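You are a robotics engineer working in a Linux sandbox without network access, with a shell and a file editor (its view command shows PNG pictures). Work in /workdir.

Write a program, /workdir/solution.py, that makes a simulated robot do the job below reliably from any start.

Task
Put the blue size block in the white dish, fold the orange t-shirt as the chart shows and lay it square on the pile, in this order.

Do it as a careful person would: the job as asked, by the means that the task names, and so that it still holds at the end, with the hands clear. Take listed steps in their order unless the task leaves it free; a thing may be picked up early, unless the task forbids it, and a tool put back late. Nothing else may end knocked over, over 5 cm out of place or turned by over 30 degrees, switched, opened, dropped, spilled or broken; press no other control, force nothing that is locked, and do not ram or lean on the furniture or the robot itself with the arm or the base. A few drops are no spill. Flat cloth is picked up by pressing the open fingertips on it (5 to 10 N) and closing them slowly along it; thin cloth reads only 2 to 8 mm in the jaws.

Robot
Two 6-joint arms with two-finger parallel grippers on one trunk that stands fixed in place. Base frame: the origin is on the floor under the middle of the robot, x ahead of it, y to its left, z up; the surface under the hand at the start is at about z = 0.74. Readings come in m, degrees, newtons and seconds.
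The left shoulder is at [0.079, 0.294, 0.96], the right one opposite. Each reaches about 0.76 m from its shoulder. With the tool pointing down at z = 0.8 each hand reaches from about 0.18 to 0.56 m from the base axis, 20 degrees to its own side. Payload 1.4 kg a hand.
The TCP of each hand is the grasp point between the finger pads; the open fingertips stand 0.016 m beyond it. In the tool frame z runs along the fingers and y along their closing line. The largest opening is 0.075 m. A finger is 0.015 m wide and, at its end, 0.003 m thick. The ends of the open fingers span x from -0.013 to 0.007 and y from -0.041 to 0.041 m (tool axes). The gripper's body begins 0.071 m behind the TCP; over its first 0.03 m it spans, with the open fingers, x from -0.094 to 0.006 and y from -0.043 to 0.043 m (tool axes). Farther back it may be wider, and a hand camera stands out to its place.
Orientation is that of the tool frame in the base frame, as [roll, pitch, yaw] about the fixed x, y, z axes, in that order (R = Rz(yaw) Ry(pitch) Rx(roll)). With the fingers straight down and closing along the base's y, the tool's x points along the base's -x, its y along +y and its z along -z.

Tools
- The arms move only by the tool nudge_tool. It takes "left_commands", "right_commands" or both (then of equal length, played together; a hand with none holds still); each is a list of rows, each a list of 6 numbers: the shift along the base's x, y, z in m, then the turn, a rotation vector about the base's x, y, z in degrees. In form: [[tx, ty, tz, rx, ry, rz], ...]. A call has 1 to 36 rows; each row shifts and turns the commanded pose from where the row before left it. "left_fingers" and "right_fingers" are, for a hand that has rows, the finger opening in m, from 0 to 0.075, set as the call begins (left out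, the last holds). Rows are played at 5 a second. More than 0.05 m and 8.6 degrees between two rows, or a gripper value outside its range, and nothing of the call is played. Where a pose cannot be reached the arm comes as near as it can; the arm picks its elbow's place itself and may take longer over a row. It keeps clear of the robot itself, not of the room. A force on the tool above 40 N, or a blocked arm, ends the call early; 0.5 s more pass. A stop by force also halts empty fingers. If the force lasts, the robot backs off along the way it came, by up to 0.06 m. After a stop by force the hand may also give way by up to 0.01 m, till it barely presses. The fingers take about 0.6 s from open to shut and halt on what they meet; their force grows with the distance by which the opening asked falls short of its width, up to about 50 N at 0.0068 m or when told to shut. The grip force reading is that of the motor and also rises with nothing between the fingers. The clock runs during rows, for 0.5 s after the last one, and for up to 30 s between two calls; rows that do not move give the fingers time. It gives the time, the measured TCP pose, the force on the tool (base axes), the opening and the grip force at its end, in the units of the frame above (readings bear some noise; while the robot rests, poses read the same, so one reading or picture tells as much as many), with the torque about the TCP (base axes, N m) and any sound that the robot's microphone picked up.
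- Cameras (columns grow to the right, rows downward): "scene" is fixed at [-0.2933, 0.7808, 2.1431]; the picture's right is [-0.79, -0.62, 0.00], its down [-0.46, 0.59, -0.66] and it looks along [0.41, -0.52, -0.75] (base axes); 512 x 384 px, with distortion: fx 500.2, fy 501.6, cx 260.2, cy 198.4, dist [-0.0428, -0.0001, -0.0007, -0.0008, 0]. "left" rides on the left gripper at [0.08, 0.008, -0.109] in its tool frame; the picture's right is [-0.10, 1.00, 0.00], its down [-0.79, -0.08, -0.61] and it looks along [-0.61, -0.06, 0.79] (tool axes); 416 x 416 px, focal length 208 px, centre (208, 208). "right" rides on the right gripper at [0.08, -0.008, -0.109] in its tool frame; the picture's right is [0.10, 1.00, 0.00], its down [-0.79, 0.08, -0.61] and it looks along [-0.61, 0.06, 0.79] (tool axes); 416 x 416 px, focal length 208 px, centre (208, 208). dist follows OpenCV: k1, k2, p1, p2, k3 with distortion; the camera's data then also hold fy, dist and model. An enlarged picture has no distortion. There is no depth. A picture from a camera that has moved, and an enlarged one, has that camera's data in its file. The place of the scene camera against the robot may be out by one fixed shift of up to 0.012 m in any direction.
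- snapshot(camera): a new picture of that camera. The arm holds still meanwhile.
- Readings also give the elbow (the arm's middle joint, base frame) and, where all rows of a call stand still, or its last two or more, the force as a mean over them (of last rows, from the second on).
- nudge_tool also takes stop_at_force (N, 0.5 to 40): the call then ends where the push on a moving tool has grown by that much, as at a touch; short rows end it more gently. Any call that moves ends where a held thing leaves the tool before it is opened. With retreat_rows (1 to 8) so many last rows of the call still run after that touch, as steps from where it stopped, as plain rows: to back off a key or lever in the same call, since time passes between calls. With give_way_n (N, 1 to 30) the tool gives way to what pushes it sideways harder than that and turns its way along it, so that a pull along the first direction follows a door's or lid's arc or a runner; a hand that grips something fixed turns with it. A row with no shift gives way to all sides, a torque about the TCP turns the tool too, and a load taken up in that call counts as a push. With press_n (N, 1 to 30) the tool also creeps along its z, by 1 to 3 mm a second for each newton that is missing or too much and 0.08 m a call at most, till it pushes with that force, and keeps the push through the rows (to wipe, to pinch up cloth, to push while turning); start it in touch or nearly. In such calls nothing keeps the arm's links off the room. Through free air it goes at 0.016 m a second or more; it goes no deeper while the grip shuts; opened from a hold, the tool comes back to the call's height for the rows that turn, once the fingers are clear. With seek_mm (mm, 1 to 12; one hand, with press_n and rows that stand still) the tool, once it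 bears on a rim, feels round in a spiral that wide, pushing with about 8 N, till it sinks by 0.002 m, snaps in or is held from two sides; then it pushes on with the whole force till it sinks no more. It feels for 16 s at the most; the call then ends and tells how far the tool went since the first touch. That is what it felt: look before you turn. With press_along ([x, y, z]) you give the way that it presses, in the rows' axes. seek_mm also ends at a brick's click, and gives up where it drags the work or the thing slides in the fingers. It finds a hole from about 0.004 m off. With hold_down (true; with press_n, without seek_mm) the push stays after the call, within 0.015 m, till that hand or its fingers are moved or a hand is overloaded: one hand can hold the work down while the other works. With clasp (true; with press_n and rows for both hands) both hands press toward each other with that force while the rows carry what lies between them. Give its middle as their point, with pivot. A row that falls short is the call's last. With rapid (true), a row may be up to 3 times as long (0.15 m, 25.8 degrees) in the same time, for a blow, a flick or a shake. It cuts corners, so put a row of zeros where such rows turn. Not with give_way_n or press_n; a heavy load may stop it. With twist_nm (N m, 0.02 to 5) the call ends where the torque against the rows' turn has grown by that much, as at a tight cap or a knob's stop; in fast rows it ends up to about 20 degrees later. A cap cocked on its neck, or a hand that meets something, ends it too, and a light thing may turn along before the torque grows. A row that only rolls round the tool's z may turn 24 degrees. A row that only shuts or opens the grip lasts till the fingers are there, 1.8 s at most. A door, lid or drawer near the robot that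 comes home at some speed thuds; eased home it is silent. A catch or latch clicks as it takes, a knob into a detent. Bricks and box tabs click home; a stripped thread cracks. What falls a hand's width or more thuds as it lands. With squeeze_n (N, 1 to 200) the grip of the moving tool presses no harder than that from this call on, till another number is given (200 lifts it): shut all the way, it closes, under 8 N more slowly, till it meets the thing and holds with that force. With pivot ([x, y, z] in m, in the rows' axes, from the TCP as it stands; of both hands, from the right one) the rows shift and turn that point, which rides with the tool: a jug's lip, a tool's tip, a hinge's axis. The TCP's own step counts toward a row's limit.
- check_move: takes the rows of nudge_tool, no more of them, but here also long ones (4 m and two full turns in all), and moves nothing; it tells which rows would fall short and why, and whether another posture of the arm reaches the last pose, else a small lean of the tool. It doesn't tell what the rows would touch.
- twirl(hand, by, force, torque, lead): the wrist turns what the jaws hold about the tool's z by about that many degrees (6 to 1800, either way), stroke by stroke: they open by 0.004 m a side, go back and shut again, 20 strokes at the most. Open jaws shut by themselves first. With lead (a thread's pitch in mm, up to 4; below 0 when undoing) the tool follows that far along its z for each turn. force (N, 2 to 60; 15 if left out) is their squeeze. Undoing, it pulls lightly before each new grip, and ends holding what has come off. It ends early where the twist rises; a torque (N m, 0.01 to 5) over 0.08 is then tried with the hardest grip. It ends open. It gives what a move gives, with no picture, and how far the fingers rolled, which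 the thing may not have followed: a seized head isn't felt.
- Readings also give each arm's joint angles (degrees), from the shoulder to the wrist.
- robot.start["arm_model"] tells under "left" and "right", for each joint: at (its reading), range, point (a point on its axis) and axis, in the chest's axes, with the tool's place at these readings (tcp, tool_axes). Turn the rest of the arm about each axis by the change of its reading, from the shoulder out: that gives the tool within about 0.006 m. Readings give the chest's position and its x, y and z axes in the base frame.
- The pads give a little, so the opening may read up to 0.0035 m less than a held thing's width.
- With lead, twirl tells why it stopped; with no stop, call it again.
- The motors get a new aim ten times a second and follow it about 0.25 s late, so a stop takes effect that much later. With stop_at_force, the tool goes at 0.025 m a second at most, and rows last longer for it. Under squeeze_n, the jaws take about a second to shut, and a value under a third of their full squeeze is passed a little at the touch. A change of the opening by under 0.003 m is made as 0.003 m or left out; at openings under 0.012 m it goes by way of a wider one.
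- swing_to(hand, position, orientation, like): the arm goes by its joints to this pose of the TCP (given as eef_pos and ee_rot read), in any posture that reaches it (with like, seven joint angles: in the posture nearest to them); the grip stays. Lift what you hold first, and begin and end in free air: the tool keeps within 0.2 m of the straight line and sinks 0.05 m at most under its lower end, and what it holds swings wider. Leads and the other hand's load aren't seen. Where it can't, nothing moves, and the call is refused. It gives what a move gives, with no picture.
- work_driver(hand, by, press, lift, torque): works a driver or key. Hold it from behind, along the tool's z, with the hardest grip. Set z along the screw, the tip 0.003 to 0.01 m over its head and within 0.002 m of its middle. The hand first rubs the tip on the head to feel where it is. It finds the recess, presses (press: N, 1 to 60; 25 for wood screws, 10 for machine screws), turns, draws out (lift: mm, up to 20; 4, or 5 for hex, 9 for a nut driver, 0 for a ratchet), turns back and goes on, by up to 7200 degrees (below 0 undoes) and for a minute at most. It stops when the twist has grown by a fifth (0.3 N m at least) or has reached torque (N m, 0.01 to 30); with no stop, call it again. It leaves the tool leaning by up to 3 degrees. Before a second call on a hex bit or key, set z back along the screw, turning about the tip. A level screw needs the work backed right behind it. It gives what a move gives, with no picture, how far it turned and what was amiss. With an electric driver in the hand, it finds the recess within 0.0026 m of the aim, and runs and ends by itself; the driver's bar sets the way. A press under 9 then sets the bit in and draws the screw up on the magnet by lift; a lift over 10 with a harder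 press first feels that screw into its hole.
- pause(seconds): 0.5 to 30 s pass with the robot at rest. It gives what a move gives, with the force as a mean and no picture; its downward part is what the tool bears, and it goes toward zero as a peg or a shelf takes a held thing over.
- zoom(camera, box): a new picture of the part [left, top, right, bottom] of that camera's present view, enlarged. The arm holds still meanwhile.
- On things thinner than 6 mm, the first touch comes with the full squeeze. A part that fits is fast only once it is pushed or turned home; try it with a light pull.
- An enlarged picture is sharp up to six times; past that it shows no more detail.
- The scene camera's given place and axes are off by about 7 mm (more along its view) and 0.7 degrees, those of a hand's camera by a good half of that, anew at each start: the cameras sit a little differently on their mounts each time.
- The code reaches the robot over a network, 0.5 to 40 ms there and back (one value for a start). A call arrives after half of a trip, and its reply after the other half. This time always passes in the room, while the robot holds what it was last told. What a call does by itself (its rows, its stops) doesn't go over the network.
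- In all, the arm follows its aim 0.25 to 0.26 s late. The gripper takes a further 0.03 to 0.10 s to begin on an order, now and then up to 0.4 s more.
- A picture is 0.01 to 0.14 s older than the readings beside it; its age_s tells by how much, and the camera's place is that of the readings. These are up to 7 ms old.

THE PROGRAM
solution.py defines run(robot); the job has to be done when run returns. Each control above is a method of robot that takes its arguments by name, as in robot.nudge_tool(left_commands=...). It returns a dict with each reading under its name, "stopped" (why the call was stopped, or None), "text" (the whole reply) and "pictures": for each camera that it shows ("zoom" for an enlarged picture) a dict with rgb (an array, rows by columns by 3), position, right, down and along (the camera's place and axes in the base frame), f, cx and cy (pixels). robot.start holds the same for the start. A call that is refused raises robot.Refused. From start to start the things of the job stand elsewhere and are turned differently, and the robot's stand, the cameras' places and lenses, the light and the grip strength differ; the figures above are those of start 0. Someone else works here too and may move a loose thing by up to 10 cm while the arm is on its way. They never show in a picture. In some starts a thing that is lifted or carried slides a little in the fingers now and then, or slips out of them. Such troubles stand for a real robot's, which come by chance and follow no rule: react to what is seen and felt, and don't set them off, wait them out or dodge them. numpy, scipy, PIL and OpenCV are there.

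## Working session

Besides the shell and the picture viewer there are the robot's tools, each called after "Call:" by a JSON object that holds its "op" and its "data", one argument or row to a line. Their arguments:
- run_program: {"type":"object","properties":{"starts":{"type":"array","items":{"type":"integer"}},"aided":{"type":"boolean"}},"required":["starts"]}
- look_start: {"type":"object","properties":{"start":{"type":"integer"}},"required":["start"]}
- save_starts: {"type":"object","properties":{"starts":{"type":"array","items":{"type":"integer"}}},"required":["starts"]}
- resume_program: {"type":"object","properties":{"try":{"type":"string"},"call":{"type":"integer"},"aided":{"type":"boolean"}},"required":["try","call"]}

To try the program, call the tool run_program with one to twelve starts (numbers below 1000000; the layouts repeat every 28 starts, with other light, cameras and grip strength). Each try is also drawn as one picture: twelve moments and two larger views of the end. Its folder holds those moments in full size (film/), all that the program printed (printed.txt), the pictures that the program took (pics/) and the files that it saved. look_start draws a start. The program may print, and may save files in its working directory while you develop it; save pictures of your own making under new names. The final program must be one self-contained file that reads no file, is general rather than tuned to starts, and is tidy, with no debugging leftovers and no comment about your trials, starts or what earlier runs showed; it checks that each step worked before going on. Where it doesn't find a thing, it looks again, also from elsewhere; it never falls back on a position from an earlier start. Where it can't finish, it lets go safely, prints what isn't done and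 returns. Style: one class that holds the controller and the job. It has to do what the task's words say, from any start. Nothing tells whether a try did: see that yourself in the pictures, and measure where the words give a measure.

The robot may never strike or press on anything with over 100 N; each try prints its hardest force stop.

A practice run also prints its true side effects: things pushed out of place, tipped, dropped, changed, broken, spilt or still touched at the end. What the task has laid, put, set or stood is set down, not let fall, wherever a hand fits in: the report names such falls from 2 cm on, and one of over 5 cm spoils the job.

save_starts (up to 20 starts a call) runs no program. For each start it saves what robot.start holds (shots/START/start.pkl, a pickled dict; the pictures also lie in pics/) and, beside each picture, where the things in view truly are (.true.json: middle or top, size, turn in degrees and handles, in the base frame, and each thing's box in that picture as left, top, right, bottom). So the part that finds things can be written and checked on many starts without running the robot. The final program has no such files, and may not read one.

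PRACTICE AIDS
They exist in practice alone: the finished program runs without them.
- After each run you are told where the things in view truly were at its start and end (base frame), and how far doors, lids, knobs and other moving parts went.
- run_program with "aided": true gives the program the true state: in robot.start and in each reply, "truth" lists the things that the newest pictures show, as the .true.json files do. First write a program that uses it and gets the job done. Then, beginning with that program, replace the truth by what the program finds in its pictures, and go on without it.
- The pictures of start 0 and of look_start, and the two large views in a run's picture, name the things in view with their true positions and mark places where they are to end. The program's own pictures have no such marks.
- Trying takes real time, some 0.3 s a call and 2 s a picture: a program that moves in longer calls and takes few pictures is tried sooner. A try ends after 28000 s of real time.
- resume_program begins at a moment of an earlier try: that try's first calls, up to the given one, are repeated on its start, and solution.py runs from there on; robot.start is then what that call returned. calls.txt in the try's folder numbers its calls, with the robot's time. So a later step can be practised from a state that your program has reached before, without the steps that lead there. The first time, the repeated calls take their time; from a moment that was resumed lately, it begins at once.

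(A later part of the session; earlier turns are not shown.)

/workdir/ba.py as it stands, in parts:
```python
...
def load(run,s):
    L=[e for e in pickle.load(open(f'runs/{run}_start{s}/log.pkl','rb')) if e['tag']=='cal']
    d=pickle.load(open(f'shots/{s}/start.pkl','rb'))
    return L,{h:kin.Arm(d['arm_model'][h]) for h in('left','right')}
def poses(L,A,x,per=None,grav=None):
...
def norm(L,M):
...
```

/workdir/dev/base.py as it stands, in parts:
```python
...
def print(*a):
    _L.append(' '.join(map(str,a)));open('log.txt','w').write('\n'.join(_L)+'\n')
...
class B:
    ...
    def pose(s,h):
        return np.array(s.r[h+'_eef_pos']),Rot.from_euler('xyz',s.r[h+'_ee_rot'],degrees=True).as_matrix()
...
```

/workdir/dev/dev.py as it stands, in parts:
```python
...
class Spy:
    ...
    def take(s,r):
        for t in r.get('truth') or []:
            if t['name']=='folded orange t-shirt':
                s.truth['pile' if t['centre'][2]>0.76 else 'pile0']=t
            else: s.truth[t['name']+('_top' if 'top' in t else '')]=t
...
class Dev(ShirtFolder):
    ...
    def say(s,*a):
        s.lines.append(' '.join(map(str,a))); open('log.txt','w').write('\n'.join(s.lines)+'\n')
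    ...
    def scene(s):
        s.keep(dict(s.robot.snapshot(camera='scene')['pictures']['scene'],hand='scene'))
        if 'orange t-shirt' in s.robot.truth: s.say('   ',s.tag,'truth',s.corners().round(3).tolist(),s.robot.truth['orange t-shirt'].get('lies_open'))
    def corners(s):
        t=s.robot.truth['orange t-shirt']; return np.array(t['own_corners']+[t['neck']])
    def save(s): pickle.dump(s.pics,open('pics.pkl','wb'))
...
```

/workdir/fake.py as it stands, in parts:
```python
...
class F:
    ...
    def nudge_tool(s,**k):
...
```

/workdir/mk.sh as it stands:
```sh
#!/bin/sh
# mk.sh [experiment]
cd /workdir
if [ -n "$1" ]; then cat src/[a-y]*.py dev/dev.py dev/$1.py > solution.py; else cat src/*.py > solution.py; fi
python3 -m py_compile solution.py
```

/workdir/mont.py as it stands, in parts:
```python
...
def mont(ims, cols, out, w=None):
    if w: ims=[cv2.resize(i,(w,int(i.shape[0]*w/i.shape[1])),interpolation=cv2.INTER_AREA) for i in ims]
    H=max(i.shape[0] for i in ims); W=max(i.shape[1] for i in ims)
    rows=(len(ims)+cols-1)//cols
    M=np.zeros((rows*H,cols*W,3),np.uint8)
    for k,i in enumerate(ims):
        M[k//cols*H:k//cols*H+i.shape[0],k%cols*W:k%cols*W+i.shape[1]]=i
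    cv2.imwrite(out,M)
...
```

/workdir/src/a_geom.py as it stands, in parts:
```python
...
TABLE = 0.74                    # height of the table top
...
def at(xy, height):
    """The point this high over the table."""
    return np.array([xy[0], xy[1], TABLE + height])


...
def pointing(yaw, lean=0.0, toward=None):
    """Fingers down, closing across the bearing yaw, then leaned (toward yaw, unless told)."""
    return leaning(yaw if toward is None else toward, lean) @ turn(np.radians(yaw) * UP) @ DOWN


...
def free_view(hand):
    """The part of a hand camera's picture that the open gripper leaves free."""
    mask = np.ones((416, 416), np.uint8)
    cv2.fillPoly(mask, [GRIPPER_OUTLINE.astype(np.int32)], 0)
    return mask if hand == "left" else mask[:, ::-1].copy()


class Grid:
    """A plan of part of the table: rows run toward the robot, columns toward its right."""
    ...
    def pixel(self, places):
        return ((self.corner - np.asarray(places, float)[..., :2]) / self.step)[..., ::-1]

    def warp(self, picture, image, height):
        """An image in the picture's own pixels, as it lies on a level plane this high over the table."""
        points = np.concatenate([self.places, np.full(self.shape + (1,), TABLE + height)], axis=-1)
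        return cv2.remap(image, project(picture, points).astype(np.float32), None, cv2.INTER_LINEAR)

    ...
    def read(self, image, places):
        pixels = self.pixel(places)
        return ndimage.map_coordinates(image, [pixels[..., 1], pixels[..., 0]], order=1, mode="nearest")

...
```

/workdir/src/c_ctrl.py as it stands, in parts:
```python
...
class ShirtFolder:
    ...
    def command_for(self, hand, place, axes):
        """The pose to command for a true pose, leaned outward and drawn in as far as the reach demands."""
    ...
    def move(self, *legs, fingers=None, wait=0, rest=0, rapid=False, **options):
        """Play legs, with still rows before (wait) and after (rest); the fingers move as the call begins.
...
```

```bash
cd /workdir && cat runs/006_start6/log.txt; for s in 16 15 10 0 2 4 9; do echo == $s; grep -E "^(cal|left|right|edge|tip|w |too)" runs/006_start$s/log.txt; done; cat mont.py cam.py
```

```text
#1 t1.4 rt1 survey | l [0.253 0.198 1.02 ] e[ 2 -2  0] gap75.0 g0 | r [ 0.251 -0.199  1.021] e[0 1 2] gap75.0 g0 
#4 t3.0 rt5 survey | l [0.271 0.347 1.096] e[ 1 -3 -3] gap75.0 g0 | r [ 0.249 -0.278  1.099] e[-1  2 -1] gap75.0 g0 
#7 t4.7 rt11 survey | l [0.42  0.281 1.009] e[0 1 0] gap75.0 g0 | r [ 0.42  -0.249  0.999] e[-1  0 -1] gap75.0 g0 
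#10 t6.9 rt15 survey | l [0.38  0.379 0.999] e[ 1 -1 -1] gap75.0 g0 | r [ 0.4   -0.15   0.958] e[ 0  0 -2] gap75.0 g0 
#13 t9.9 rt23 survey | l [0.299 0.12  1.021] e[-1  0  1] gap75.0 g0 | r [ 0.33  -0.3    0.978] e[ 0  0 -2] gap75.0 g0 
#16 t12.5 rt29 survey | l [0.359 0.1   0.981] e[-1  0  1] gap75.0 g0 | r [ 0.25 -0.22  0.94] e[-1 -1  0] gap75.0 g0 
#19 t14.5 rt35 survey | l [0.48  0.3   0.941] e[-1  1  1] gap75.0 g0 | r [ 0.331 -0.08   1.   ] e[1 1 0] gap75.0 g0 
#22 t16.5 rt39 survey | l [0.302 0.452 1.018] e[ 2  2 -2] gap75.0 g0 | r [ 0.281 -0.021  1.037] e[ 0 -1 -3] gap75.0 g0 
cal True 9.310215743
left [-0.118  0.583 -0.258  3.824 -0.987 -0.357] [-0.979 -0.744 -2.876] [ 0.129 -0.116  0.026]
right [ 0.062  0.287 -0.479  1.856  0.059 -3.365] [ 2.789 -1.746 -3.581] [-0.352 -0.053 -0.02 ]
edge 0.22 ye 0.0040000000000000036 var 2
#25 t27.4 rt77 S1 | l [0.304 0.445 1.016] e[ 1  2 -3] gap75.0 g0 | r [ 0.247 -0.249  0.999] e[-3  1 -1] gap75.0 g0 
#26 t30.7 rt127 S1 | l [0.404 0.287 0.756] e[ 1 -1  6] gap45.0 g0 | r [ 0.247 -0.249  0.999] e[-3  1 -1] gap75.0 g0 
#27 t36.6 rt308 S1 | l [0.405 0.288 0.756] e[1 0 6] gap5.1 g11 | r [ 0.247 -0.25   0.999] e[-3  1 -1] gap75.0 g0 
#28 t43.2 rt447 hang | l [0.402 0.104 1.34 ] e[  3   0 -11] gap4.5 g10 | r [ 0.247 -0.25   0.999] e[-3  0 -1] gap75.0 g0 
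    hang truth [[0.384, 0.135, 0.991], [0.355, 0.062, 0.83], [0.458, 0.085, 0.871], [0.394, 0.096, 1.317], [0.401, 0.162, 1.11]] 0.11
#30 t48.6 rt544 tip | l [0.4   0.523 0.98 ] e[ 0 -1  0] gap4.5 g9 | r [0.3   0.023 0.981] e[ 0 -1  0] gap75.0 g0 
    tip truth [[0.365, 0.402, 0.741], [0.329, 0.177, 0.742], [0.465, 0.234, 0.741], [0.377, 0.524, 0.97], [0.386, 0.452, 0.742]] 0.32
tip 1
#33 t51.6 rt592 tip | l [0.4   0.523 0.98 ] e[ 0 -1  0] gap4.5 g8 | r [0.336 0.206 0.764] e[ 2  4 15] gap45.0 g0 
#34 t53.1 rt624 tip | l [0.4   0.523 0.98 ] e[ 0 -1  0] gap4.5 g9 | r [0.339 0.208 0.765] e[ 5  7 15] gap2.7 g54 
#35 t55.8 rt693 stretch | l [0.361 0.533 1.155] e[  2 -22  -6] gap4.8 g11 | r [0.359 0.051 1.156] e[-1 17 -4] gap2.7 g54 
w 0.476471706417487
    stretch truth [[0.353, 0.211, 0.975], [0.376, 0.06, 1.055], [0.398, 0.144, 0.85], [0.342, 0.536, 1.139], [0.392, 0.394, 0.94]] 0.15
#37 t57.6 rt729 lay | l [0.249 0.498 1.136] e[  1 -11  -5] gap4.5 g10 | r [0.289 0.042 1.137] e[-1  8 -3] gap2.7 g53 
#38 t60.4 rt780 lay | l [0.539 0.5   0.796] e[-3 -7 -5] gap4.5 g8 | r [0.597 0.048 0.803] e[-4 14  2] gap2.7 g54 
#39 t62.4 rt794 lay | l [0.542 0.504 0.939] e[ 0 -3 -1] gap75.0 g0 | r [0.599 0.035 0.937] e[-1  1 -3] gap74.7 g0 
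#40 t65.4 rt797 laid | l [0.349 0.286 1.029] e[-1  1 -2] gap75.0 g0 | r [ 0.251 -0.149  1.021] e[0 0 1] gap74.7 g0 
#43 t66.9 rt800 laid | l [0.519 0.284 1.011] e[-1  0  1] gap75.0 g0 | r [ 0.25  -0.149  1.021] e[0 0 1] gap74.7 g0 
    laid truth [[0.431, 0.19, 0.764], [0.58, 0.019, 0.748], [0.336, 0.104, 0.746], [0.53, 0.516, 0.748], [0.397, 0.369, 0.742]] 0.58
grips [0.516 0.426] [0.362 0.242] -39.9630314701364
too far right [0.362 0.242] 55.0
#46 t71.1 rt812 shoulders | l [0.518 0.425 0.756] e[2 0 7] gap45.0 g0 | r [0.364 0.246 0.763] e[ 1  4 13] gap44.7 g0 
#47 t77.1 rt857 shoulders | l [0.517 0.425 0.757] e[ 1 -1  7] gap3.0 g54 | r [0.366 0.247 0.761] e[ 4  5 11] gap3.0 g19 
#48 t82.2 rt908 up | l [0.27  0.413 1.231] e[  0 -10  -9] gap3.0 g54 | r [0.271 0.16  1.235] e[ 1  6 -5] gap2.4 g16 
w 0.24831237886678353
    up truth [[0.347, 0.473, 0.891], [0.315, 0.232, 0.816], [0.259, 0.176, 1.088], [0.281, 0.403, 1.11], [0.238, 0.296, 1.184]] 0.15
#50 t84.0 rt934 fling | l [0.399 0.398 0.894] e[-1 -4 -7] gap2.7 g54 | r [0.397 0.156 0.887] e[ -3   2 -13] gap2.1 g15 
    fling truth [[0.539, 0.477, 0.745], [0.416, 0.221, 0.742], [0.438, 0.12, 0.754], [0.382, 0.394, 0.75], [0.352, 0.278, 0.85]] 0.37
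#52 t85.8 rt963 fling | l [0.291 0.4   0.772] e[ 1 -3  2] gap2.7 g54 | r [0.293 0.162 0.774] e[2 7 4] gap2.1 g15 
#53 t87.9 rt978 fling | l [0.29  0.401 0.936] e[ 1 -1 -3] gap74.4 g0 | r [0.29  0.155 0.939] e[-1  1 -1] gap75.0 g0 
#54 t90.0 rt980 flung | l [0.35  0.274 1.028] e[ 0  0 -2] gap74.4 g0 | r [ 0.253 -0.148  1.02 ] e[3 1 0] gap75.0 g0 
#57 t91.6 rt983 flung | l [0.52  0.272 1.009] e[ 0 -2 -1] gap74.4 g0 | r [ 0.253 -0.148  1.02 ] e[3 1 0] gap75.0 g0 
    flung truth [[0.538, 0.478, 0.745], [0.415, 0.221, 0.741], [0.405, 0.091, 0.753], [0.38, 0.404, 0.743], [0.237, 0.278, 0.742]] 0.55
== 16
cal True 9.804938521
left [ 0.202 -0.154 -0.194  0.227  0.418 -1.481] [ 5.317 -2.665 -0.632] [-0.014  0.119  0.101]
right [ 0.351  0.668 -0.514 -2.641  2.047  1.061] [ 0.424 -2.738 -3.381] [-0.115 -0.044  0.06 ]
edge 0.17 ye -0.059 var 2
tip 1
w 0.5051911391159655
too far right [0.287 0.263] 69.0
w 0.23040021602983568
== 15
cal True 9.590275048
left [ 0.196  0.229 -0.234  0.07   1.239 -0.358] [ 3.03   1.552 -2.452] [-0.03  -0.155 -0.017]
right [ 0.156  0.592  0.076  1.298  0.998 -0.958] [-1.55  -2.789 -1.127] [-0.036 -0.115  0.042]
edge 0.17 ye -0.089 var 1
tip 1
w 0.49460668461041163
w 0.2496311383910692
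== 10
cal True 10.298314189
left [-0.3    0.242  0.118  1.045 -0.103 -1.341] [-1.893 -3.48  -1.419] [ 0.25  -0.163  0.093]
right [ 0.339  0.092 -0.213  5.174  1.754 -4.23 ] [-3.827 -2.211 -2.412] [ 0.033 -0.274 -0.007]
edge 0.17 ye -0.1 var 2
tip 1
w 0.49828284980966586
w 0.2580665118771836
== 0
cal True 10.090790507
left [ 0.376  1.046  0.108  1.939 -0.019  2.57 ] [-2.772 -0.483  1.938] [ 0.184 -0.172 -0.011]
right [-0.44   0.306 -0.176  3.185 -0.775 -0.637] [ 3.723 -5.312 -5.366] [0.191 0.028 0.084]
edge 0.12000000000000001 ye 0.07400000000000001 var 0
tip 1
w 0.4747819764343348
too far right [0.276 0.308] None
w 0.2576184322856866
== 2
cal True 8.907785021
left [-0.49   0.576  0.149 -0.726 -2.178  1.56 ] [ 6.537 -0.639 -0.011] [0.29  0.173 0.023]
right [ 0.419  0.834 -0.014 -1.176  2.174  2.37 ] [-1.59  -2.483  1.511] [ 0.076 -0.021  0.066]
edge 0.27 ye -0.05099999999999999 var 2
tip 1
w 0.4986902580799615
too far right [0.401 0.238] 63.0
w 0.2623154327637465
== 4
cal True 11.421692215
left [-0.142  0.424 -0.185  0.308  0.013  4.15 ] [ 3.507  1.784 -1.73 ] [-0.117  0.091 -0.096]
right [ 0.129  0.26  -0.35  -1.639  0.047  1.72 ] [ 1.68   1.087 -2.37 ] [-0.058  0.031  0.001]
edge 0.12000000000000001 ye -0.128 var 2
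tip 1
w 0.4808567677123776
w 0.2482360706951542
== 9
cal True 9.664810912
left [-0.207  0.521  0.134  2.162  0.689 -3.259] [ 1.053 -2.157 -0.586] [ 0.06  -0.118  0.094]
right [ 0.314  0.376 -0.236  2.814  0.555 -2.776] [ 1.454 -0.63  -3.023] [ 0.036 -0.028 -0.026]
edge 0.22 ye -0.11399999999999999 var 2
tip 1
w 0.5053323232019999
w 0.26015652554497415
import sys, cv2, numpy as np
def mont(ims, cols, out, w=None):
    if w: ims=[cv2.resize(i,(w,int(i.shape[0]*w/i.shape[1])),interpolation=cv2.INTER_AREA) for i in ims]
    H=max(i.shape[0] for i in ims); W=max(i.shape[1] for i in ims)
    rows=(len(ims)+cols-1)//cols
    M=np.zeros((rows*H,cols*W,3),np.uint8)
    for k,i in enumerate(ims):
        M[k//cols*H:k//cols*H+i.shape[0],k%cols*W:k%cols*W+i.shape[1]]=i
    cv2.imwrite(out,M)
if __name__=='__main__':
    out,cols,w=sys.argv[1],int(sys.argv[2]),int(sys.argv[3])
    mont([cv2.imread(f) for f in sys.argv[4:]],cols,out,w or None)
import numpy as np, cv2
def axes(p): return np.array([p['right'],p['down'],p['along']],float)
def project(p,X):
    Y=(np.asarray(X,float)-np.array(p['position']))@axes(p).T
    x=Y[...,0]/Y[...,2];y=Y[...,1]/Y[...,2]
    if p.get('dist') is not None:
        k1,k2,p1,p2,k3=p['dist'];r=x*x+y*y;g=1+k1*r+k2*r*r+k3*r**3
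        x,y=x*g+2*p1*x*y+p2*(r+2*x*x),y*g+p1*(r+2*y*y)+2*p2*x*y
    return np.stack([p['f']*x+p['cx'],p.get('fy',p['f'])*y+p['cy']],-1)
def rays(p,uv):
    uv=np.asarray(uv,float).reshape(-1,2)
    K=np.array([[p['f'],0,p['cx']],[0,p.get('fy',p['f']),p['cy']],[0,0,1]])
    n=cv2.undistortPoints(uv[:,None],K,np.array(p.get('dist',[0]*5),float))[:,0]
    return np.c_[n,np.ones(len(n))]@axes(p)
def unproject(p,uv,z):
    d=rays(p,uv);o=np.array(p['position']);return o+d*((z-o[2])/d[:,2])[:,None]
def topdown(p,z=0.742,x=(0.05,0.85),y=(-0.45,0.75),res=0.002,img=None):
    xs=np.arange(x[1],x[0],-res);ys=np.arange(y[1],y[0],-res)
    X=np.stack(np.broadcast_arrays(xs[:,None],ys[None,:],z),-1)
    uv=project(p,X).astype(np.float32)
    uv[((X-np.array(p['position']))@axes(p)[2])<0.02]=-9
    return cv2.remap(p['rgb'] if img is None else img,uv[...,0],uv[...,1],cv2.INTER_LINEAR)
```

View /workdir/runs/006_start6/film.png

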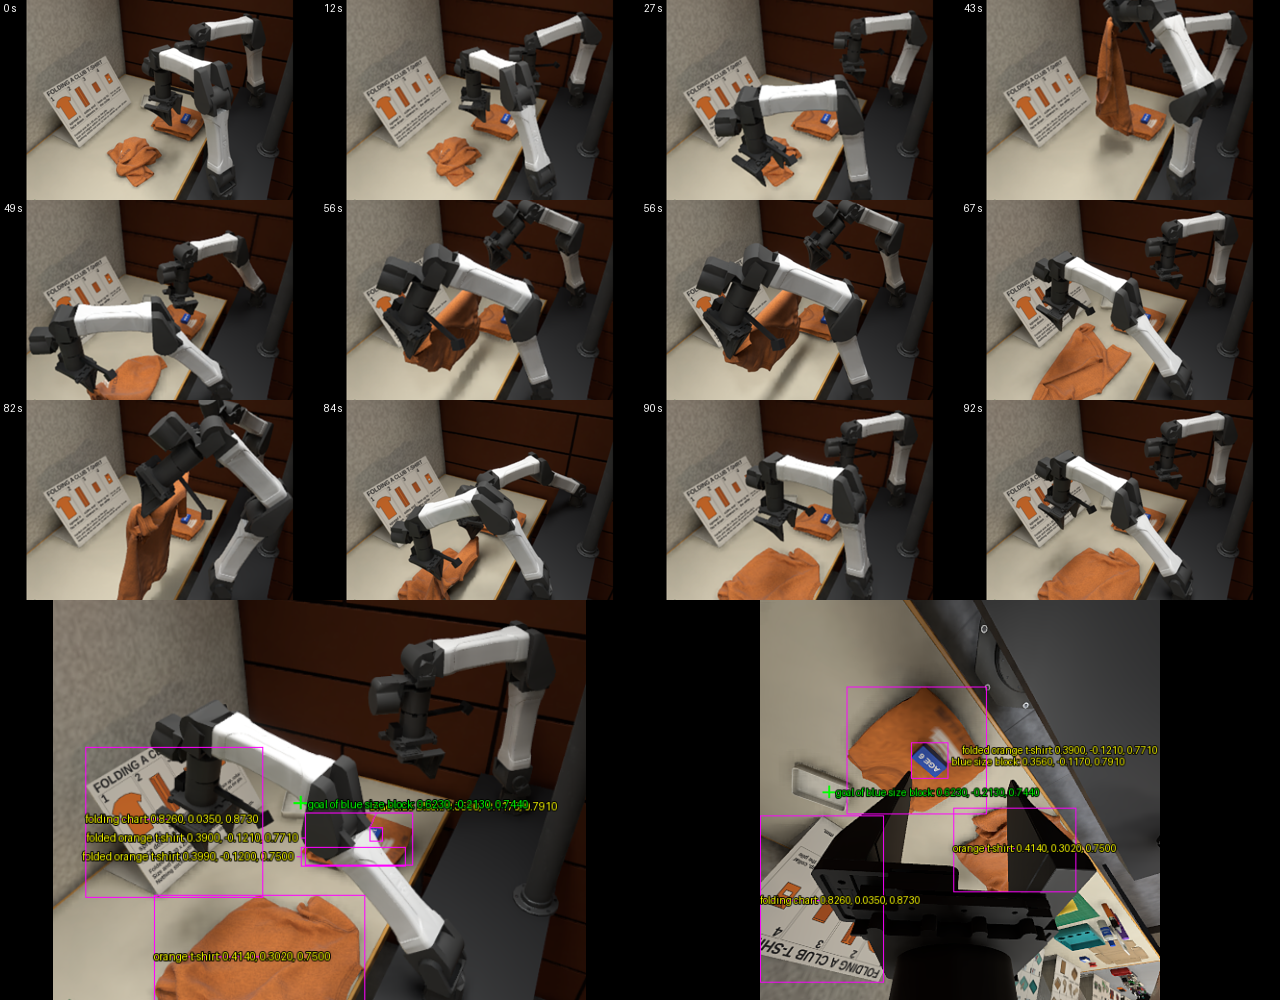

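```bash
cd /workdir && cat > top.py <<'EOF'
import sys,pickle,glob,numpy as np,cv2
exec(open('/workdir/src/a_geom.py').read())
from mont import mont
def mosaic(P,grid,h=0.004):
    acc=np.zeros(grid.shape+(3,));best=np.zeros(grid.shape)
    for p in P:
        if p['hand']=='scene': continue
        free=grid.warp(p,cv2.erode(free_view(p['hand']),np.ones((5,5),np.uint8),borderValue=0)*255,h)>250
        d=np.linalg.norm(np.concatenate([grid.places,np.full(grid.shape+(1,),TABLE)],-1)-p['position'],axis=-1)
        w=free*(p['position'][2]-TABLE)/d**3
        im=grid.warp(p,p['rgb'],h);m=w>best;acc[m]=im[m];best[m]=w[m]
    return acc.astype(np.uint8)
def draw(P,x=(0.1,0.85),y=(-0.2,0.65),step=0.002,label=''):
    g=Grid(x,y,step);im=np.ascontiguousarray(mosaic(P,g)[...,::-1])
    t=P[-1]['truth'].get('orange t-shirt')
    if t:
        for n,c in zip(['H1','H2','S2','S1','N'],t['own_corners']+[t['neck']]):
            u=tuple(g.pixel(np.array(c)).round().astype(int).tolist());cv2.circle(im,u,3,(255,0,0),-1);cv2.putText(im,n,u,0,0.4,(255,255,0),1)
    cv2.putText(im,label,(3,14),0,0.5,(0,255,0),1)
    return im
if __name__=='__main__':
    out,run,tag=sys.argv[1:4];cols=int(sys.argv[4]) if len(sys.argv)>4 else 4
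    step=float(sys.argv[5]) if len(sys.argv)>5 else 0.002
    ims=[]
    for d in sorted(glob.glob(f'runs/{run}_start*') if 'start' not in run else glob.glob(f'runs/{run}')):
        A=pickle.load(open(d+'/pics.pkl','rb'))
        for tg in tag.split(','):
            P=[p for p in A if p['tag']==tg]
            if P: ims.append(draw(P,step=step,label=d.split('/')[-1]+' '+tg))
    mont(ims,cols,out)
EOF
python3 top.py v/a.png 006 laid && python3 top.py v/b.png 006 flung
```

```text
(no output)
```

View /workdir/v/a.png

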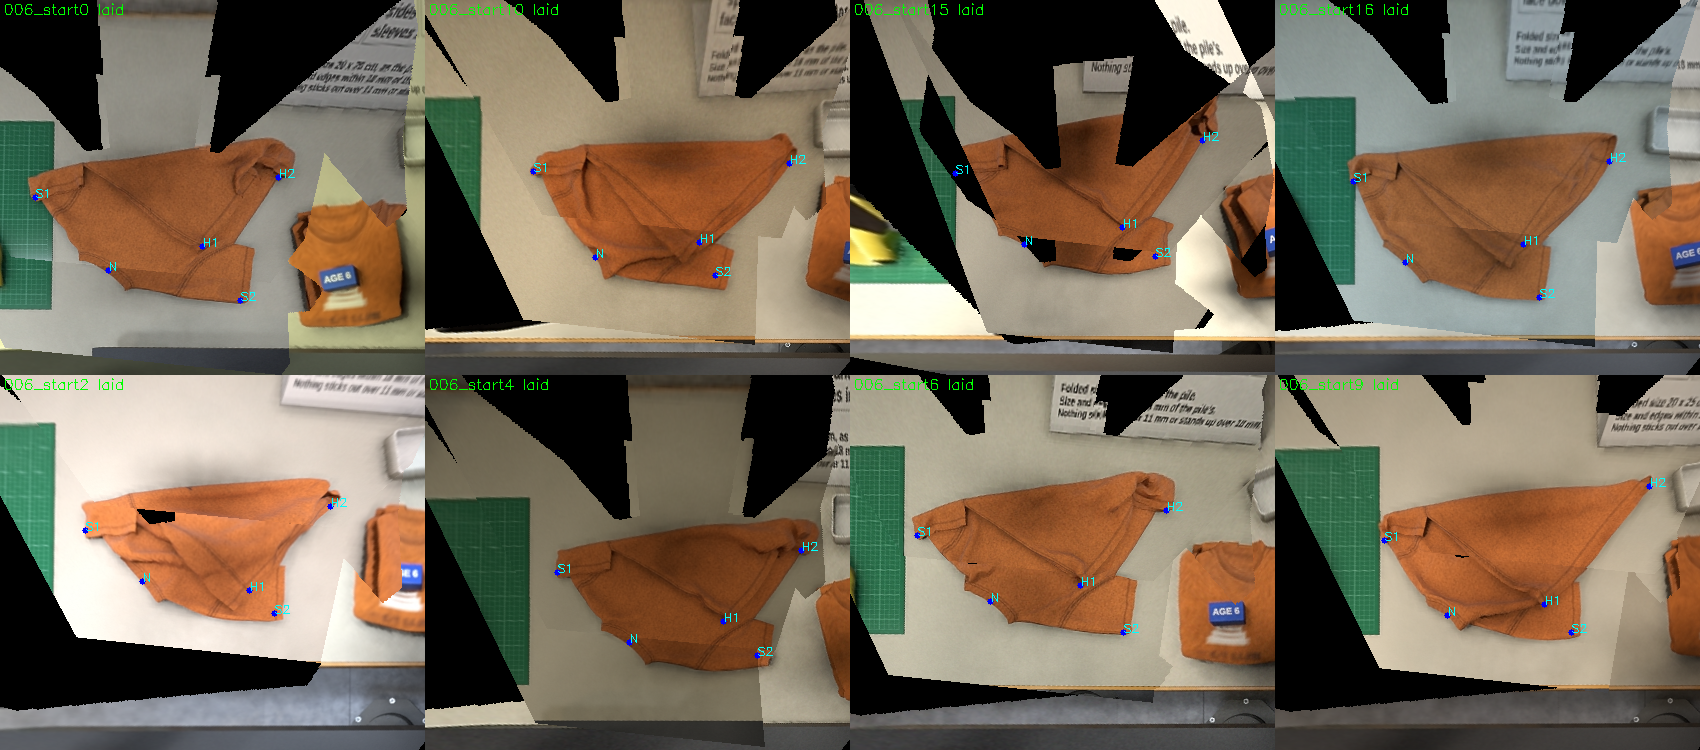

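View /workdir/v/b.png

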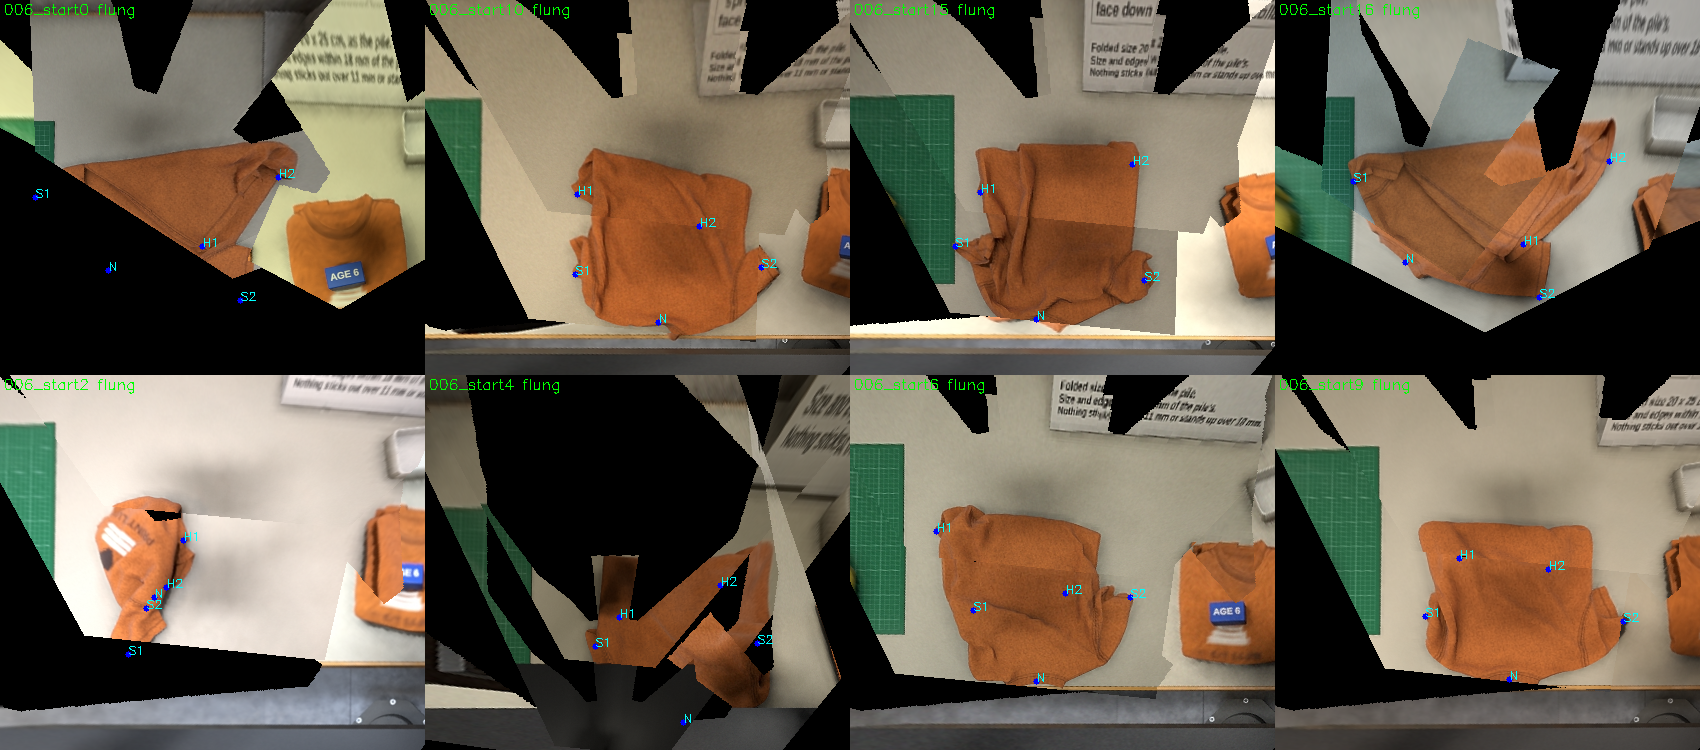

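```bash
cd /workdir && for s in 0 16 4 2; do echo == $s; sed -n '/^grips/,$p' runs/006_start$s/log.txt | cut -c1-420; done; echo; grep -h -E "^#(26|27|33|34)" runs/006_start*/log.txt | cut -c1-200
```

```text
== 0
grips [0.429 0.492] [0.276 0.308] -39.75753216087668
too far right [0.276 0.308] None
#46 t65.7 rt723 shoulders | l [0.43  0.466 0.866] e[ -2 -27 116] gap44.5 g0 | r [0.272 0.243 0.857] e[ -3 -63 104] gap44.9 g0 
#47 t67.2 rt724 shoulders | l [0.428 0.467 0.864] e[ -3 -26 114] gap0.0 g38 | r [0.272 0.245 0.857] e[ -2 -62 104] gap0.0 g39 
#48 t68.4 rt727 up | l [0.402 0.459 0.902] e[ 141  -31 -344] gap0.0 g39 | r [0.276 0.229 0.893] e[   8   13 -355] gap0.0 g39 
w 0.2576184322856866
    up truth [[0.358, 0.245, 0.758], [0.496, 0.095, 0.756], [0.25, 0.17, 0.741], [0.455, 0.58, 0.757], [0.31, 0.435, 0.742]] 0.6
#50 t69.2 rt731 fling | l [0.476 0.459 0.892] e[ 77 -24  -6] gap0.0 g38 | r [0.297 0.226 0.886] e[-105    4  -17] gap0.0 g38 
    fling truth [[0.358, 0.245, 0.758], [0.496, 0.095, 0.756], [0.25, 0.17, 0.741], [0.455, 0.58, 0.757], [0.31, 0.435, 0.742]] 0.6
#52 t70.0 rt734 fling | l [0.447 0.456 0.872] e[259 -29 106] gap0.0 g39 | r [0.29  0.223 0.88 ] e[100  -2 113] gap0.0 g38 
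#53 t71.6 rt735 fling | l [0.447 0.455 0.913] e[261 -28 -23] gap75.0 g0 | r [0.288 0.223 0.895] e[ 99  -1 -45] gap75.0 g0 
#54 t74.2 rt738 flung | l [0.499 0.352 0.982] e[251   9 -42] gap75.0 g0 | r [ 0.336 -0.08   0.954] e[ 84  72 -63] gap75.0 g0 
#57 t75.0 rt742 flung | l [0.503 0.353 0.98 ] e[ 85   9 -27] gap75.0 g0 | r [ 0.336 -0.08   0.954] e[ 84  72 -63] gap75.0 g0 
    flung truth [[0.358, 0.245, 0.758], [0.496, 0.095, 0.756], [0.25, 0.17, 0.741], [0.455, 0.58, 0.757], [0.31, 0.435, 0.742]] 0.6
== 16
grips [0.446 0.442] [0.287 0.263] -41.54193006804019
too far right [0.287 0.263] 69.0
#46 t66.3 rt767 shoulders | l [0.449 0.431 0.843] e[  3 -11  93] gap45.0 g0 | r [0.284 0.238 0.845] e[ -3 -26  96] gap44.5 g0 
#47 t67.8 rt769 shoulders | l [0.448 0.431 0.84 ] e[  2 -11  90] gap0.0 g43 | r [0.284 0.239 0.843] e[ -3 -25  94] gap0.0 g46 
#48 t69.6 rt771 up | l [0.396 0.389 0.905] e[ 124   28 -336] gap0.0 g43 | r [0.285 0.182 0.903] e[  16   88 -329] gap0.0 g46 
w 0.23040021602983568
    up truth [[0.361, 0.155, 0.755], [0.528, -0.018, 0.75], [0.256, 0.123, 0.741], [0.488, 0.495, 0.752], [0.325, 0.389, 0.744]] 0.64
#50 t70.5 rt774 fling | l [0.495 0.371 0.886] e[ 94  50 -14] gap0.0 g43 | r [0.295 0.179 0.895] e[-102   85   -6] gap0.0 g46 
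    fling truth [[0.361, 0.155, 0.755], [0.528, -0.018, 0.75], [0.256, 0.123, 0.741], [0.488, 0.495, 0.752], [0.325, 0.389, 0.744]] 0.64
#52 t71.4 rt776 fling | l [0.469 0.369 0.867] e[230  49  97] gap0.0 g42 | r [0.289 0.177 0.89 ] e[ 50  84 117] gap0.0 g46 
#53 t73.6 rt779 fling | l [0.469 0.369 0.91 ] e[228  48 -31] gap74.6 g0 | r [0.287 0.174 0.897] e[ 49  83 -46] gap75.0 g0 
#54 t74.6 rt780 flung | l [0.477 0.357 0.926] e[ 176  147 -105] gap74.6 g0 | r [0.289 0.136 0.911] e[  44  281 -111] gap75.0 g0 
#57 t75.4 rt782 flung | l [0.48  0.356 0.925] e[  9 145 -85] gap74.6 g0 | r [0.289 0.136 0.911] e[  44  281 -110] gap75.0 g0 
    flung truth [[0.361, 0.155, 0.755], [0.528, -0.018, 0.75], [0.256, 0.123, 0.741], [0.488, 0.495, 0.752], [0.325, 0.389, 0.744]] 0.64
== 4
grips [0.426 0.315] [0.297 0.112] -32.55603842312506
#46 t74.0 rt842 shoulders | l [0.427 0.314 0.757] e[ 1 -1  7] gap45.1 g0 | r [0.299 0.113 0.761] e[ 2  1 11] gap44.8 g0 
#47 t76.6 rt868 shoulders | l [0.426 0.312 0.757] e[-1 -2  7] gap3.5 g59 | r [0.299 0.117 0.761] e[ 3  5 11] gap2.8 g59 
#48 t81.1 rt918 up | l [0.269 0.284 1.238] e[-2 -8 -2] gap3.5 g59 | r [0.272 0.03  1.24 ] e[ 1  9 -1] gap2.8 g59 
w 0.2482360706951542
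    up truth [[0.339, 0.298, 0.87], [0.31, 0.033, 0.854], [0.26, 0.06, 1.104], [0.283, 0.308, 1.13], [0.248, 0.163, 1.194]] 0.13
#50 t82.7 rt948 fling | l [0.401 0.264 0.897] e[ 1 -6 -3] gap3.5 g59 | r [0.403 0.026 0.888] e[  3   4 -11] gap2.8 g59 
    fling truth [[0.442, 0.263, 0.742], [0.5, 0.065, 0.741], [0.373, -0.006, 0.753], [0.396, 0.294, 0.77], [0.358, 0.148, 0.869]] 0.37
#52 t84.7 rt977 fling | l [0.204 0.266 0.778] e[14 -4  8] gap3.5 g59 | r [0.194 0.032 0.772] e[ 3 10  2] gap2.8 g58 
#53 t86.2 rt990 fling | l [0.201 0.27  0.791] e[  12    0 -149] gap74.9 g0 | r [0.207 0.02  0.806] e[  17   -2 -134] gap74.9 g0 
#54 t87.0 rt991 flung | l [0.201 0.27  0.791] e[ -47  128 -240] gap74.9 g0 | r [ 0.204 -0.01   0.829] e[ -43  138 -190] gap74.9 g0 
#57 t88.6 rt998 flung | l [0.372 0.271 0.772] e[ -47  129 -238] gap74.9 g0 | r [ 0.204 -0.01   0.829] e[ -43  138 -190] gap74.9 g0 
    flung truth [[0.365, 0.262, 0.742], [0.429, 0.06, 0.742], [0.314, -0.015, 0.741], [0.307, 0.309, 0.742], [0.155, 0.133, 0.742]] 0.58
== 2
grips [0.558 0.42 ] [0.401 0.238] -40.72709657854978
too far right [0.401 0.238] 63.0
#46 t72.3 rt808 shoulders | l [0.56  0.421 0.759] e[1 1 9] gap44.7 g1 | r [0.403 0.243 0.766] e[ 1  5 15] gap44.9 g0 
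#47 t74.2 rt825 shoulders | l [0.561 0.421 0.759] e[3 1 9] gap5.2 g36 | r [0.402 0.241 0.76 ] e[ 1  3 11] gap0.0 g38 
#48 t79.8 rt883 up | l [0.27  0.367 1.234] e[ 0 -3 -6] gap5.2 g34 | r [0.27  0.099 1.241] e[0 0 1] gap0.0 g39 
w 0.2623154327637465
    up truth [[0.3, 0.316, 0.913], [0.346, 0.317, 0.767], [0.255, 0.346, 0.828], [0.236, 0.375, 1.176], [0.224, 0.364, 1.079]] 0.11
#50 t81.4 rt908 fling | l [0.401 0.364 0.895] e[ 1  2 -5] gap5.2 g34 | r [0.397 0.097 0.896] e[-3 -2 -4] gap0.0 g38 
    fling truth [[0.52, 0.285, 0.75], [0.425, 0.319, 0.745], [0.38, 0.358, 0.751], [0.342, 0.362, 0.874], [0.409, 0.343, 0.753]] 0.19
#52 t82.8 rt930 fling | l [0.346 0.363 0.772] e[6 2 2] gap5.2 g34 | r [0.338 0.097 0.771] e[-3 -2  1] gap0.0 g38 
#53 t85.4 rt965 fling | l [0.339 0.365 0.938] e[-1  3 -1] gap75.1 g0 | r [0.339 0.1   0.937] e[-1  1 -3] gap74.5 g0 
#54 t87.3 rt967 flung | l [0.4   0.221 1.029] e[-1  2 -1] gap75.1 g0 | r [ 0.248 -0.149  1.021] e[-3  0  1] gap74.5 g0 
#57 t89.0 rt970 flung | l [0.569 0.218 1.014] e[-2 -2  3] gap75.1 g0 | r [ 0.248 -0.149  1.021] e[-3  0  1] gap74.5 g0 
    flung truth [[0.519, 0.285, 0.751], [0.425, 0.319, 0.742], [0.383, 0.359, 0.745], [0.291, 0.395, 0.741], [0.405, 0.343, 0.749]] 0.22

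#26 t31.7 rt125 S1 | l [0.297 0.267 0.758] e[1 0 9] gap44.9 g0 | r [ 0.252 -0.249  1.   ] e[2 1 0] gap75.0 g0 
#27 t33.8 rt201 S1 | l [0.296 0.267 0.758] e[0 0 8] gap3.8 g50 | r [ 0.252 -0.249  1.   ] e[2 1 0] gap75.0 g0 
#33 t47.2 rt485 tip | l [0.4   0.592 0.979] e[ 0 -2 -1] gap3.6 g50 | r [0.362 0.275 0.767] e[ 3  7 17] gap44.9 g0 
#34 t48.8 rt520 tip | l [0.4   0.592 0.978] e[ 0 -2 -1] gap3.6 g50 | r [0.365 0.278 0.769] e[ 6  9 19] gap4.2 g50 
#26 t32.3 rt107 S1 | l [0.382 0.289 0.757] e[ 0 -2  7] gap45.0 g0 | r [ 0.248 -0.247  0.998] e[-2  3 -2] gap75.0 g0 
#27 t34.4 rt170 S1 | l [0.382 0.29  0.757] e[1 0 7] gap3.2 g51 | r [ 0.248 -0.247  0.998] e[-3  3 -2] gap75.0 g0 
#33 t48.2 rt460 tip | l [0.398 0.419 0.979] e[-2 -1 -1] gap2.9 g51 | r [0.359 0.077 0.759] e[-1  1 10] gap45.0 g0 
#34 t54.1 rt567 tip | l [0.398 0.419 0.979] e[-2 -1 -1] gap2.9 g52 | r [0.359 0.079 0.761] e[-1  3 11] gap4.0 g20 
#26 t31.0 rt131 S1 | l [0.264 0.203 0.758] e[1 1 8] gap45.0 g0 | r [ 0.251 -0.248  1.   ] e[0 2 1] gap74.9 g0 
#27 t33.0 rt199 S1 | l [0.263 0.203 0.757] e[0 0 8] gap3.1 g57 | r [ 0.251 -0.248  1.   ] e[0 2 1] gap74.9 g0 
#33 t46.4 rt517 tip | l [0.398 0.429 0.978] e[-2 -2 -2] gap2.9 g57 | r [0.347 0.08  0.758] e[1 1 9] gap45.0 g0 
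#34 t52.4 rt616 tip | l [0.398 0.429 0.978] e[-2 -2 -2] gap2.9 g57 | r [0.348 0.081 0.759] e[ 2  2 10] gap6.0 g8 
#26 t31.5 rt128 S1 | l [0.385 0.305 0.757] e[1 1 7] gap45.0 g0 | r [ 0.252 -0.248  1.   ] e[2 2 0] gap75.0 g0 
#27 t33.6 rt204 S1 | l [0.385 0.305 0.757] e[0 1 7] gap3.4 g59 | r [ 0.252 -0.248  1.   ] e[1 2 0] gap75.0 g0 
#33 t47.1 rt496 tip | l [0.398 0.461 0.978] e[-2  0 -1] gap2.9 g60 | r [0.36  0.1   0.761] e[ 0  2 11] gap45.0 g0 
#34 t49.2 rt535 tip | l [0.398 0.461 0.978] e[-2  0 -1] gap2.9 g60 | r [0.362 0.102 0.761] e[ 2  4 11] gap1.9 g60 
#26 t31.5 rt117 S1 | l [0.548 0.318 0.757] e[2 1 7] gap44.9 g0 | r [ 0.251 -0.248  1.001] e[1 2 1] gap75.1 g0 
#27 t34.0 rt206 S1 | l [0.548 0.319 0.756] e[2 1 7] gap2.9 g53 | r [ 0.251 -0.248  1.001] e[1 2 1] gap75.1 g0 
#33 t47.8 rt516 tip | l [0.399 0.467 0.982] e[-1 -2  3] gap2.6 g53 | r [0.346 0.135 0.761] e[ 1  2 11] gap44.9 g0 
#34 t53.7 rt625 tip | l [0.399 0.467 0.982] e[-1 -2  3] gap2.6 g53 | r [0.348 0.137 0.761] e[ 3  4 11] gap3.5 g20 
#26 t33.6 rt126 S1 | l [0.323 0.198 0.758] e[0 0 8] gap45.1 g0 | r [ 0.25  -0.248  1.   ] e[ 0  2 -1] gap74.9 g0 
#27 t36.1 rt218 S1 | l [0.323 0.199 0.758] e[0 1 8] gap3.5 g59 | r [ 0.25  -0.248  1.   ] e[ 0  2 -1] gap74.9 g0 
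#33 t50.5 rt545 tip | l [0.4   0.392 0.979] e[-1  0 -1] gap3.2 g59 | r [0.346 0.093 0.764] e[-1  2 14] gap45.1 g0 
#34 t56.5 rt681 tip | l [0.4   0.392 0.979] e[-1  0 -1] gap3.2 g59 | r [0.347 0.094 0.765] e[ 0  3 15] gap6.6 g9 
#26 t30.7 rt127 S1 | l [0.404 0.287 0.756] e[ 1 -1  6] gap45.0 g0 | r [ 0.247 -0.249  0.999] e[-3  1 -1] gap75.0 g0 
#27 t36.6 rt308 S1 | l [0.405 0.288 0.756] e[1 0 6] gap5.1 g11 | r [ 0.247 -0.25   0.999] e[-3  1 -1] gap75.0 g0 
#33 t51.6 rt592 tip | l [0.4   0.523 0.98 ] e[ 0 -1  0] gap4.5 g8 | r [0.336 0.206 0.764] e[ 2  4 15] gap45.0 g0 
#34 t53.1 rt624 tip | l [0.4   0.523 0.98 ] e[ 0 -1  0] gap4.5 g9 | r [0.339 0.208 0.765] e[ 5  7 15] gap2.7 g54 
#26 t31.7 rt105 S1 | l [0.42  0.224 0.756] e[2 1 7] gap45.0 g0 | r [ 0.251 -0.25   1.001] e[1 0 1] gap75.0 g0 
#27 t33.6 rt167 S1 | l [0.419 0.223 0.756] e[1 0 7] gap3.6 g54 | r [ 0.251 -0.25   1.001] e[0 0 1] gap75.0 g0 
#33 t48.1 rt489 tip | l [0.4   0.404 0.98 ] e[ 0 -2  0] gap3.3 g54 | r [0.384 0.034 0.759] e[2 2 9] gap45.0 g0 
#34 t50.7 rt543 tip | l [0.4   0.404 0.98 ] e[ 0 -2  0] gap3.3 g54 | r [0.384 0.035 0.759] e[1 3 9] gap3.0 g54 
```

```bash
cd /workdir
python3 - <<'EOF'
import json,glob,pickle,numpy as np
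for s in range(20):
    T={}
    for f in glob.glob(f'shots/{s}/pics/*.true.json'):
        d=json.load(open(f))
        for t in (d if isinstance(d,list) else d.get('things',d.get('truth'))):
            k=t['name']
            if k=='folded orange t-shirt': k='pile' if t['centre'][2]>0.76 else 'pile0'
            if 'centre' in t: T[k]=t
    if s==0: print(T['pile'],T.get('folding chart'))
    def g(k): 
        t=T.get(k); return None if t is None else (np.round(t['centre'][:2],2).tolist(),t.get('yaw_deg',t.get('yaw')))
    print(s,'pile',g('pile'),'dish',g('white dish'),'chart',g('folding chart'),'heap',g('orange t-shirt'),'yellow',g('yellow cloth'))
EOF
head -c 1500 runs/006_start0/calls.txt; echo; sed -n '44,50p' runs/006_start0/calls.txt | cut -c1-400
```

```text
{'name': 'folded orange t-shirt', 'centre': [0.319, -0.051, 0.771], 'size': [0.215, 0.244, 0.021], 'yaw': -83.0, 'tilt': 0, 'foot_top_z': [0.761, 0.781], 'box': [0, 0, 118, 192]} {'name': 'folding chart', 'centre': [0.741, -0.091, 0.873], 'size': [0.42, 0.193, 0.265], 'yaw': -92.0, 'tilt': 0, 'foot_top_z': [0.74, 1.005], 'box': [0, 256, 186, 416]}
0 pile ([0.32, -0.05], -83.0) dish ([0.57, -0.21], -86.0) chart ([0.74, -0.09], -92.0) heap ([0.4, 0.2], None) yellow None
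1 pile ([0.32, -0.15], -73.0) dish ([0.55, -0.18], -90.0) chart None heap ([0.42, 0.23], None) yellow None
2 pile ([0.45, -0.18], -97.0) dish ([0.69, -0.18], -83.0) chart None heap ([0.59, 0.2], None) yellow None
3 pile ([0.36, -0.11], -75.0) dish ([0.59, -0.16], -79.0) chart None heap ([0.35, 0.19], None) yellow None
4 pile ([0.33, -0.25], -77.0) dish ([0.56, -0.22], -91.0) chart ([0.73, -0.22], -93.0) heap ([0.36, 0.08], None) yellow None
5 pile ([0.31, -0.15], -94.0) dish ([0.54, -0.17], -98.0) chart None heap ([0.31, 0.17], None) yellow None
6 pile ([0.39, -0.12], -92.0) dish None chart None heap ([0.48, 0.19], None) yellow None
7 pile ([0.38, -0.2], -90.0) dish None chart None heap ([0.42, 0.06], None) yellow None
8 pile ([0.35, -0.22], -100.0) dish ([0.6, -0.11], -90.0) chart None heap ([0.48, 0.17], None) yellow None
9 pile ([0.4, -0.24], -88.0) dish ([0.63, -0.21], -81.0) chart None heap ([0.51, 0.14], None) yellow None
10 pile ([0.37, -0.22], -103.0) dish ([0.6, -0.19], -90.0) chart None heap ([0.44, 0.18], None) yellow None
11 pile ([0.38, -0.19], -59.0) dish None chart None heap ([0.44, 0.14], None) yellow None
12 pile ([0.31, -0.18], -92.0) dish ([0.53, -0.24], -92.0) chart ([0.73, -0.11], -96.0) heap ([0.33, 0.16], None) yellow None
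13 pile ([0.31, -0.18], -80.0) dish ([0.55, -0.32], -111.0) chart None heap ([0.4, 0.06], None) yellow None
14 pile ([0.35, -0.18], -77.0) dish ([0.6, -0.14], -77.0) chart None heap ([0.34, 0.17], None) yellow None
15 pile ([0.38, -0.21], -77.0) dish ([0.6, -0.28], -90.0) chart None heap ([0.35, 0.11], None) yellow None
16 pile ([0.36, -0.18], -82.0) dish ([0.58, -0.15], -94.0) chart None heap ([0.44, 0.19], None) yellow None
17 pile ([0.36, -0.23], -106.0) dish ([0.59, -0.24], -91.0) chart None heap ([0.35, 0.18], None) yellow None
18 pile ([0.46, -0.06], -106.0) dish None chart None heap ([0.53, 0.28], None) yellow None
19 pile ([0.4, -0.23], -77.0) dish ([0.64, -0.22], -103.0) chart None heap ([0.49, 0.22], None) yellow None
1 1.4 s nudge_tool
2 1.4 s snapshot
3 1.4 s snapshot
4 3.0 s nudge_tool
5 3.0 s snapshot
6 3.1 s snapshot
7 4.8 s nudge_tool
8 4.8 s snapshot
9 4.9 s snapshot
10 7.0 s nudge_tool
11 7.1 s snapshot
12 7.1 s snapshot
13 10.1 s nudge_tool
14 10.1 s snapshot
15 10.2 s snapshot
16 12.7 s nudge_tool
17 12.8 s snapshot
18 12.8 s snapshot
19 14.8 s nudge_tool
20 14.8 s snapshot
21 14.8 s snapshot
22 16.8 s nudge_tool
23 16.8 s snapshot
24 16.9 s snapshot
25 28.5 s nudge_tool
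26 31.7 s nudge_tool
27 33.8 s nudge_tool
28 39.6 s nudge_tool
29 39.6 s snapshot
30 44.2 s nudge_tool
31 44.2 s snapshot
32 44.3 s snapshot
33 47.2 s nudge_tool
34 48.8 s nudge_tool
35 51.5 s nudge_tool
36 51.6 s snapshot
37 53.7 s nudge_tool
38 56.5 s nudge_tool
39 58.5 s nudge_tool
40 61.4 s nudge_tool
41 61.5 s snapshot
42 61.5 s snapshot
43 63.0 s nudge_tool
44 63.1 s snapshot
45 63.1 s snapshot
46 65.7 s nudge_tool
47 67.2 s nudge_tool
48 68.4 s nudge_tool
49 68.5 s snapshot
50 69.2 s nudge_tool
51 69.3 s snapshot
52 70.0 s nudge_tool
53 71.6 s nudge_tool
54 74.2 s nudge_tool
55 74.2 s snapshot
56 74.2 s snapshot
57 75.0 s nudge_tool
58 75.0 s snapshot
59 75.0 s snapshot

44 63.1 s snapshot
45 63.1 s snapshot
46 65.7 s nudge_tool
47 67.2 s nudge_tool
48 68.4 s nudge_tool
49 68.5 s snapshot
50 69.2 s nudge_tool
```

```bash
cd /workdir && cat > dev/e5.py <<'EOF'
class Exp(Dev):
    def chk(s,**poses):
        call={h+'_commands':[s.step(s.commanded[h],s.command_for(h,*p)).tolist()] for h,p in poses.items()}
        r=s.robot.check_move(**call); return r
    def go(s):
        r=s.chk(left=(at((0.17,0.2),0.02),pointing(0)));s.say({k:v for k,v in r.items() if k!='pictures'})
        r=s.chk(left=(at((0.37,0.2),0.02),pointing(0)));s.say({k:v for k,v in r.items() if k!='pictures'})
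        r=s.chk(left=(at((0.37,0.05),0.02),pointing(0)),right=(at((0.37,-0.05),0.02),pointing(0)));s.say({k:v for k,v in r.items() if k!='pictures'})
        s.move(({'left':(at((0.37,0.04),0.2),pointing(0)),'right':(at((0.37,-0.04),0.2),pointing(0))},0.1))
        s.say({k:v for k,v in s.reading.items() if k not in('pictures','truth')});s.scene()
        s.say(s.robot.nudge_tool(left_commands=[[0,0.02,0,0,0,0]]*3,right_commands=[[0,-0.02,0,0,0,0]]*3)['text'])
EOF
./mk.sh e5
```

```text
(no output)
```

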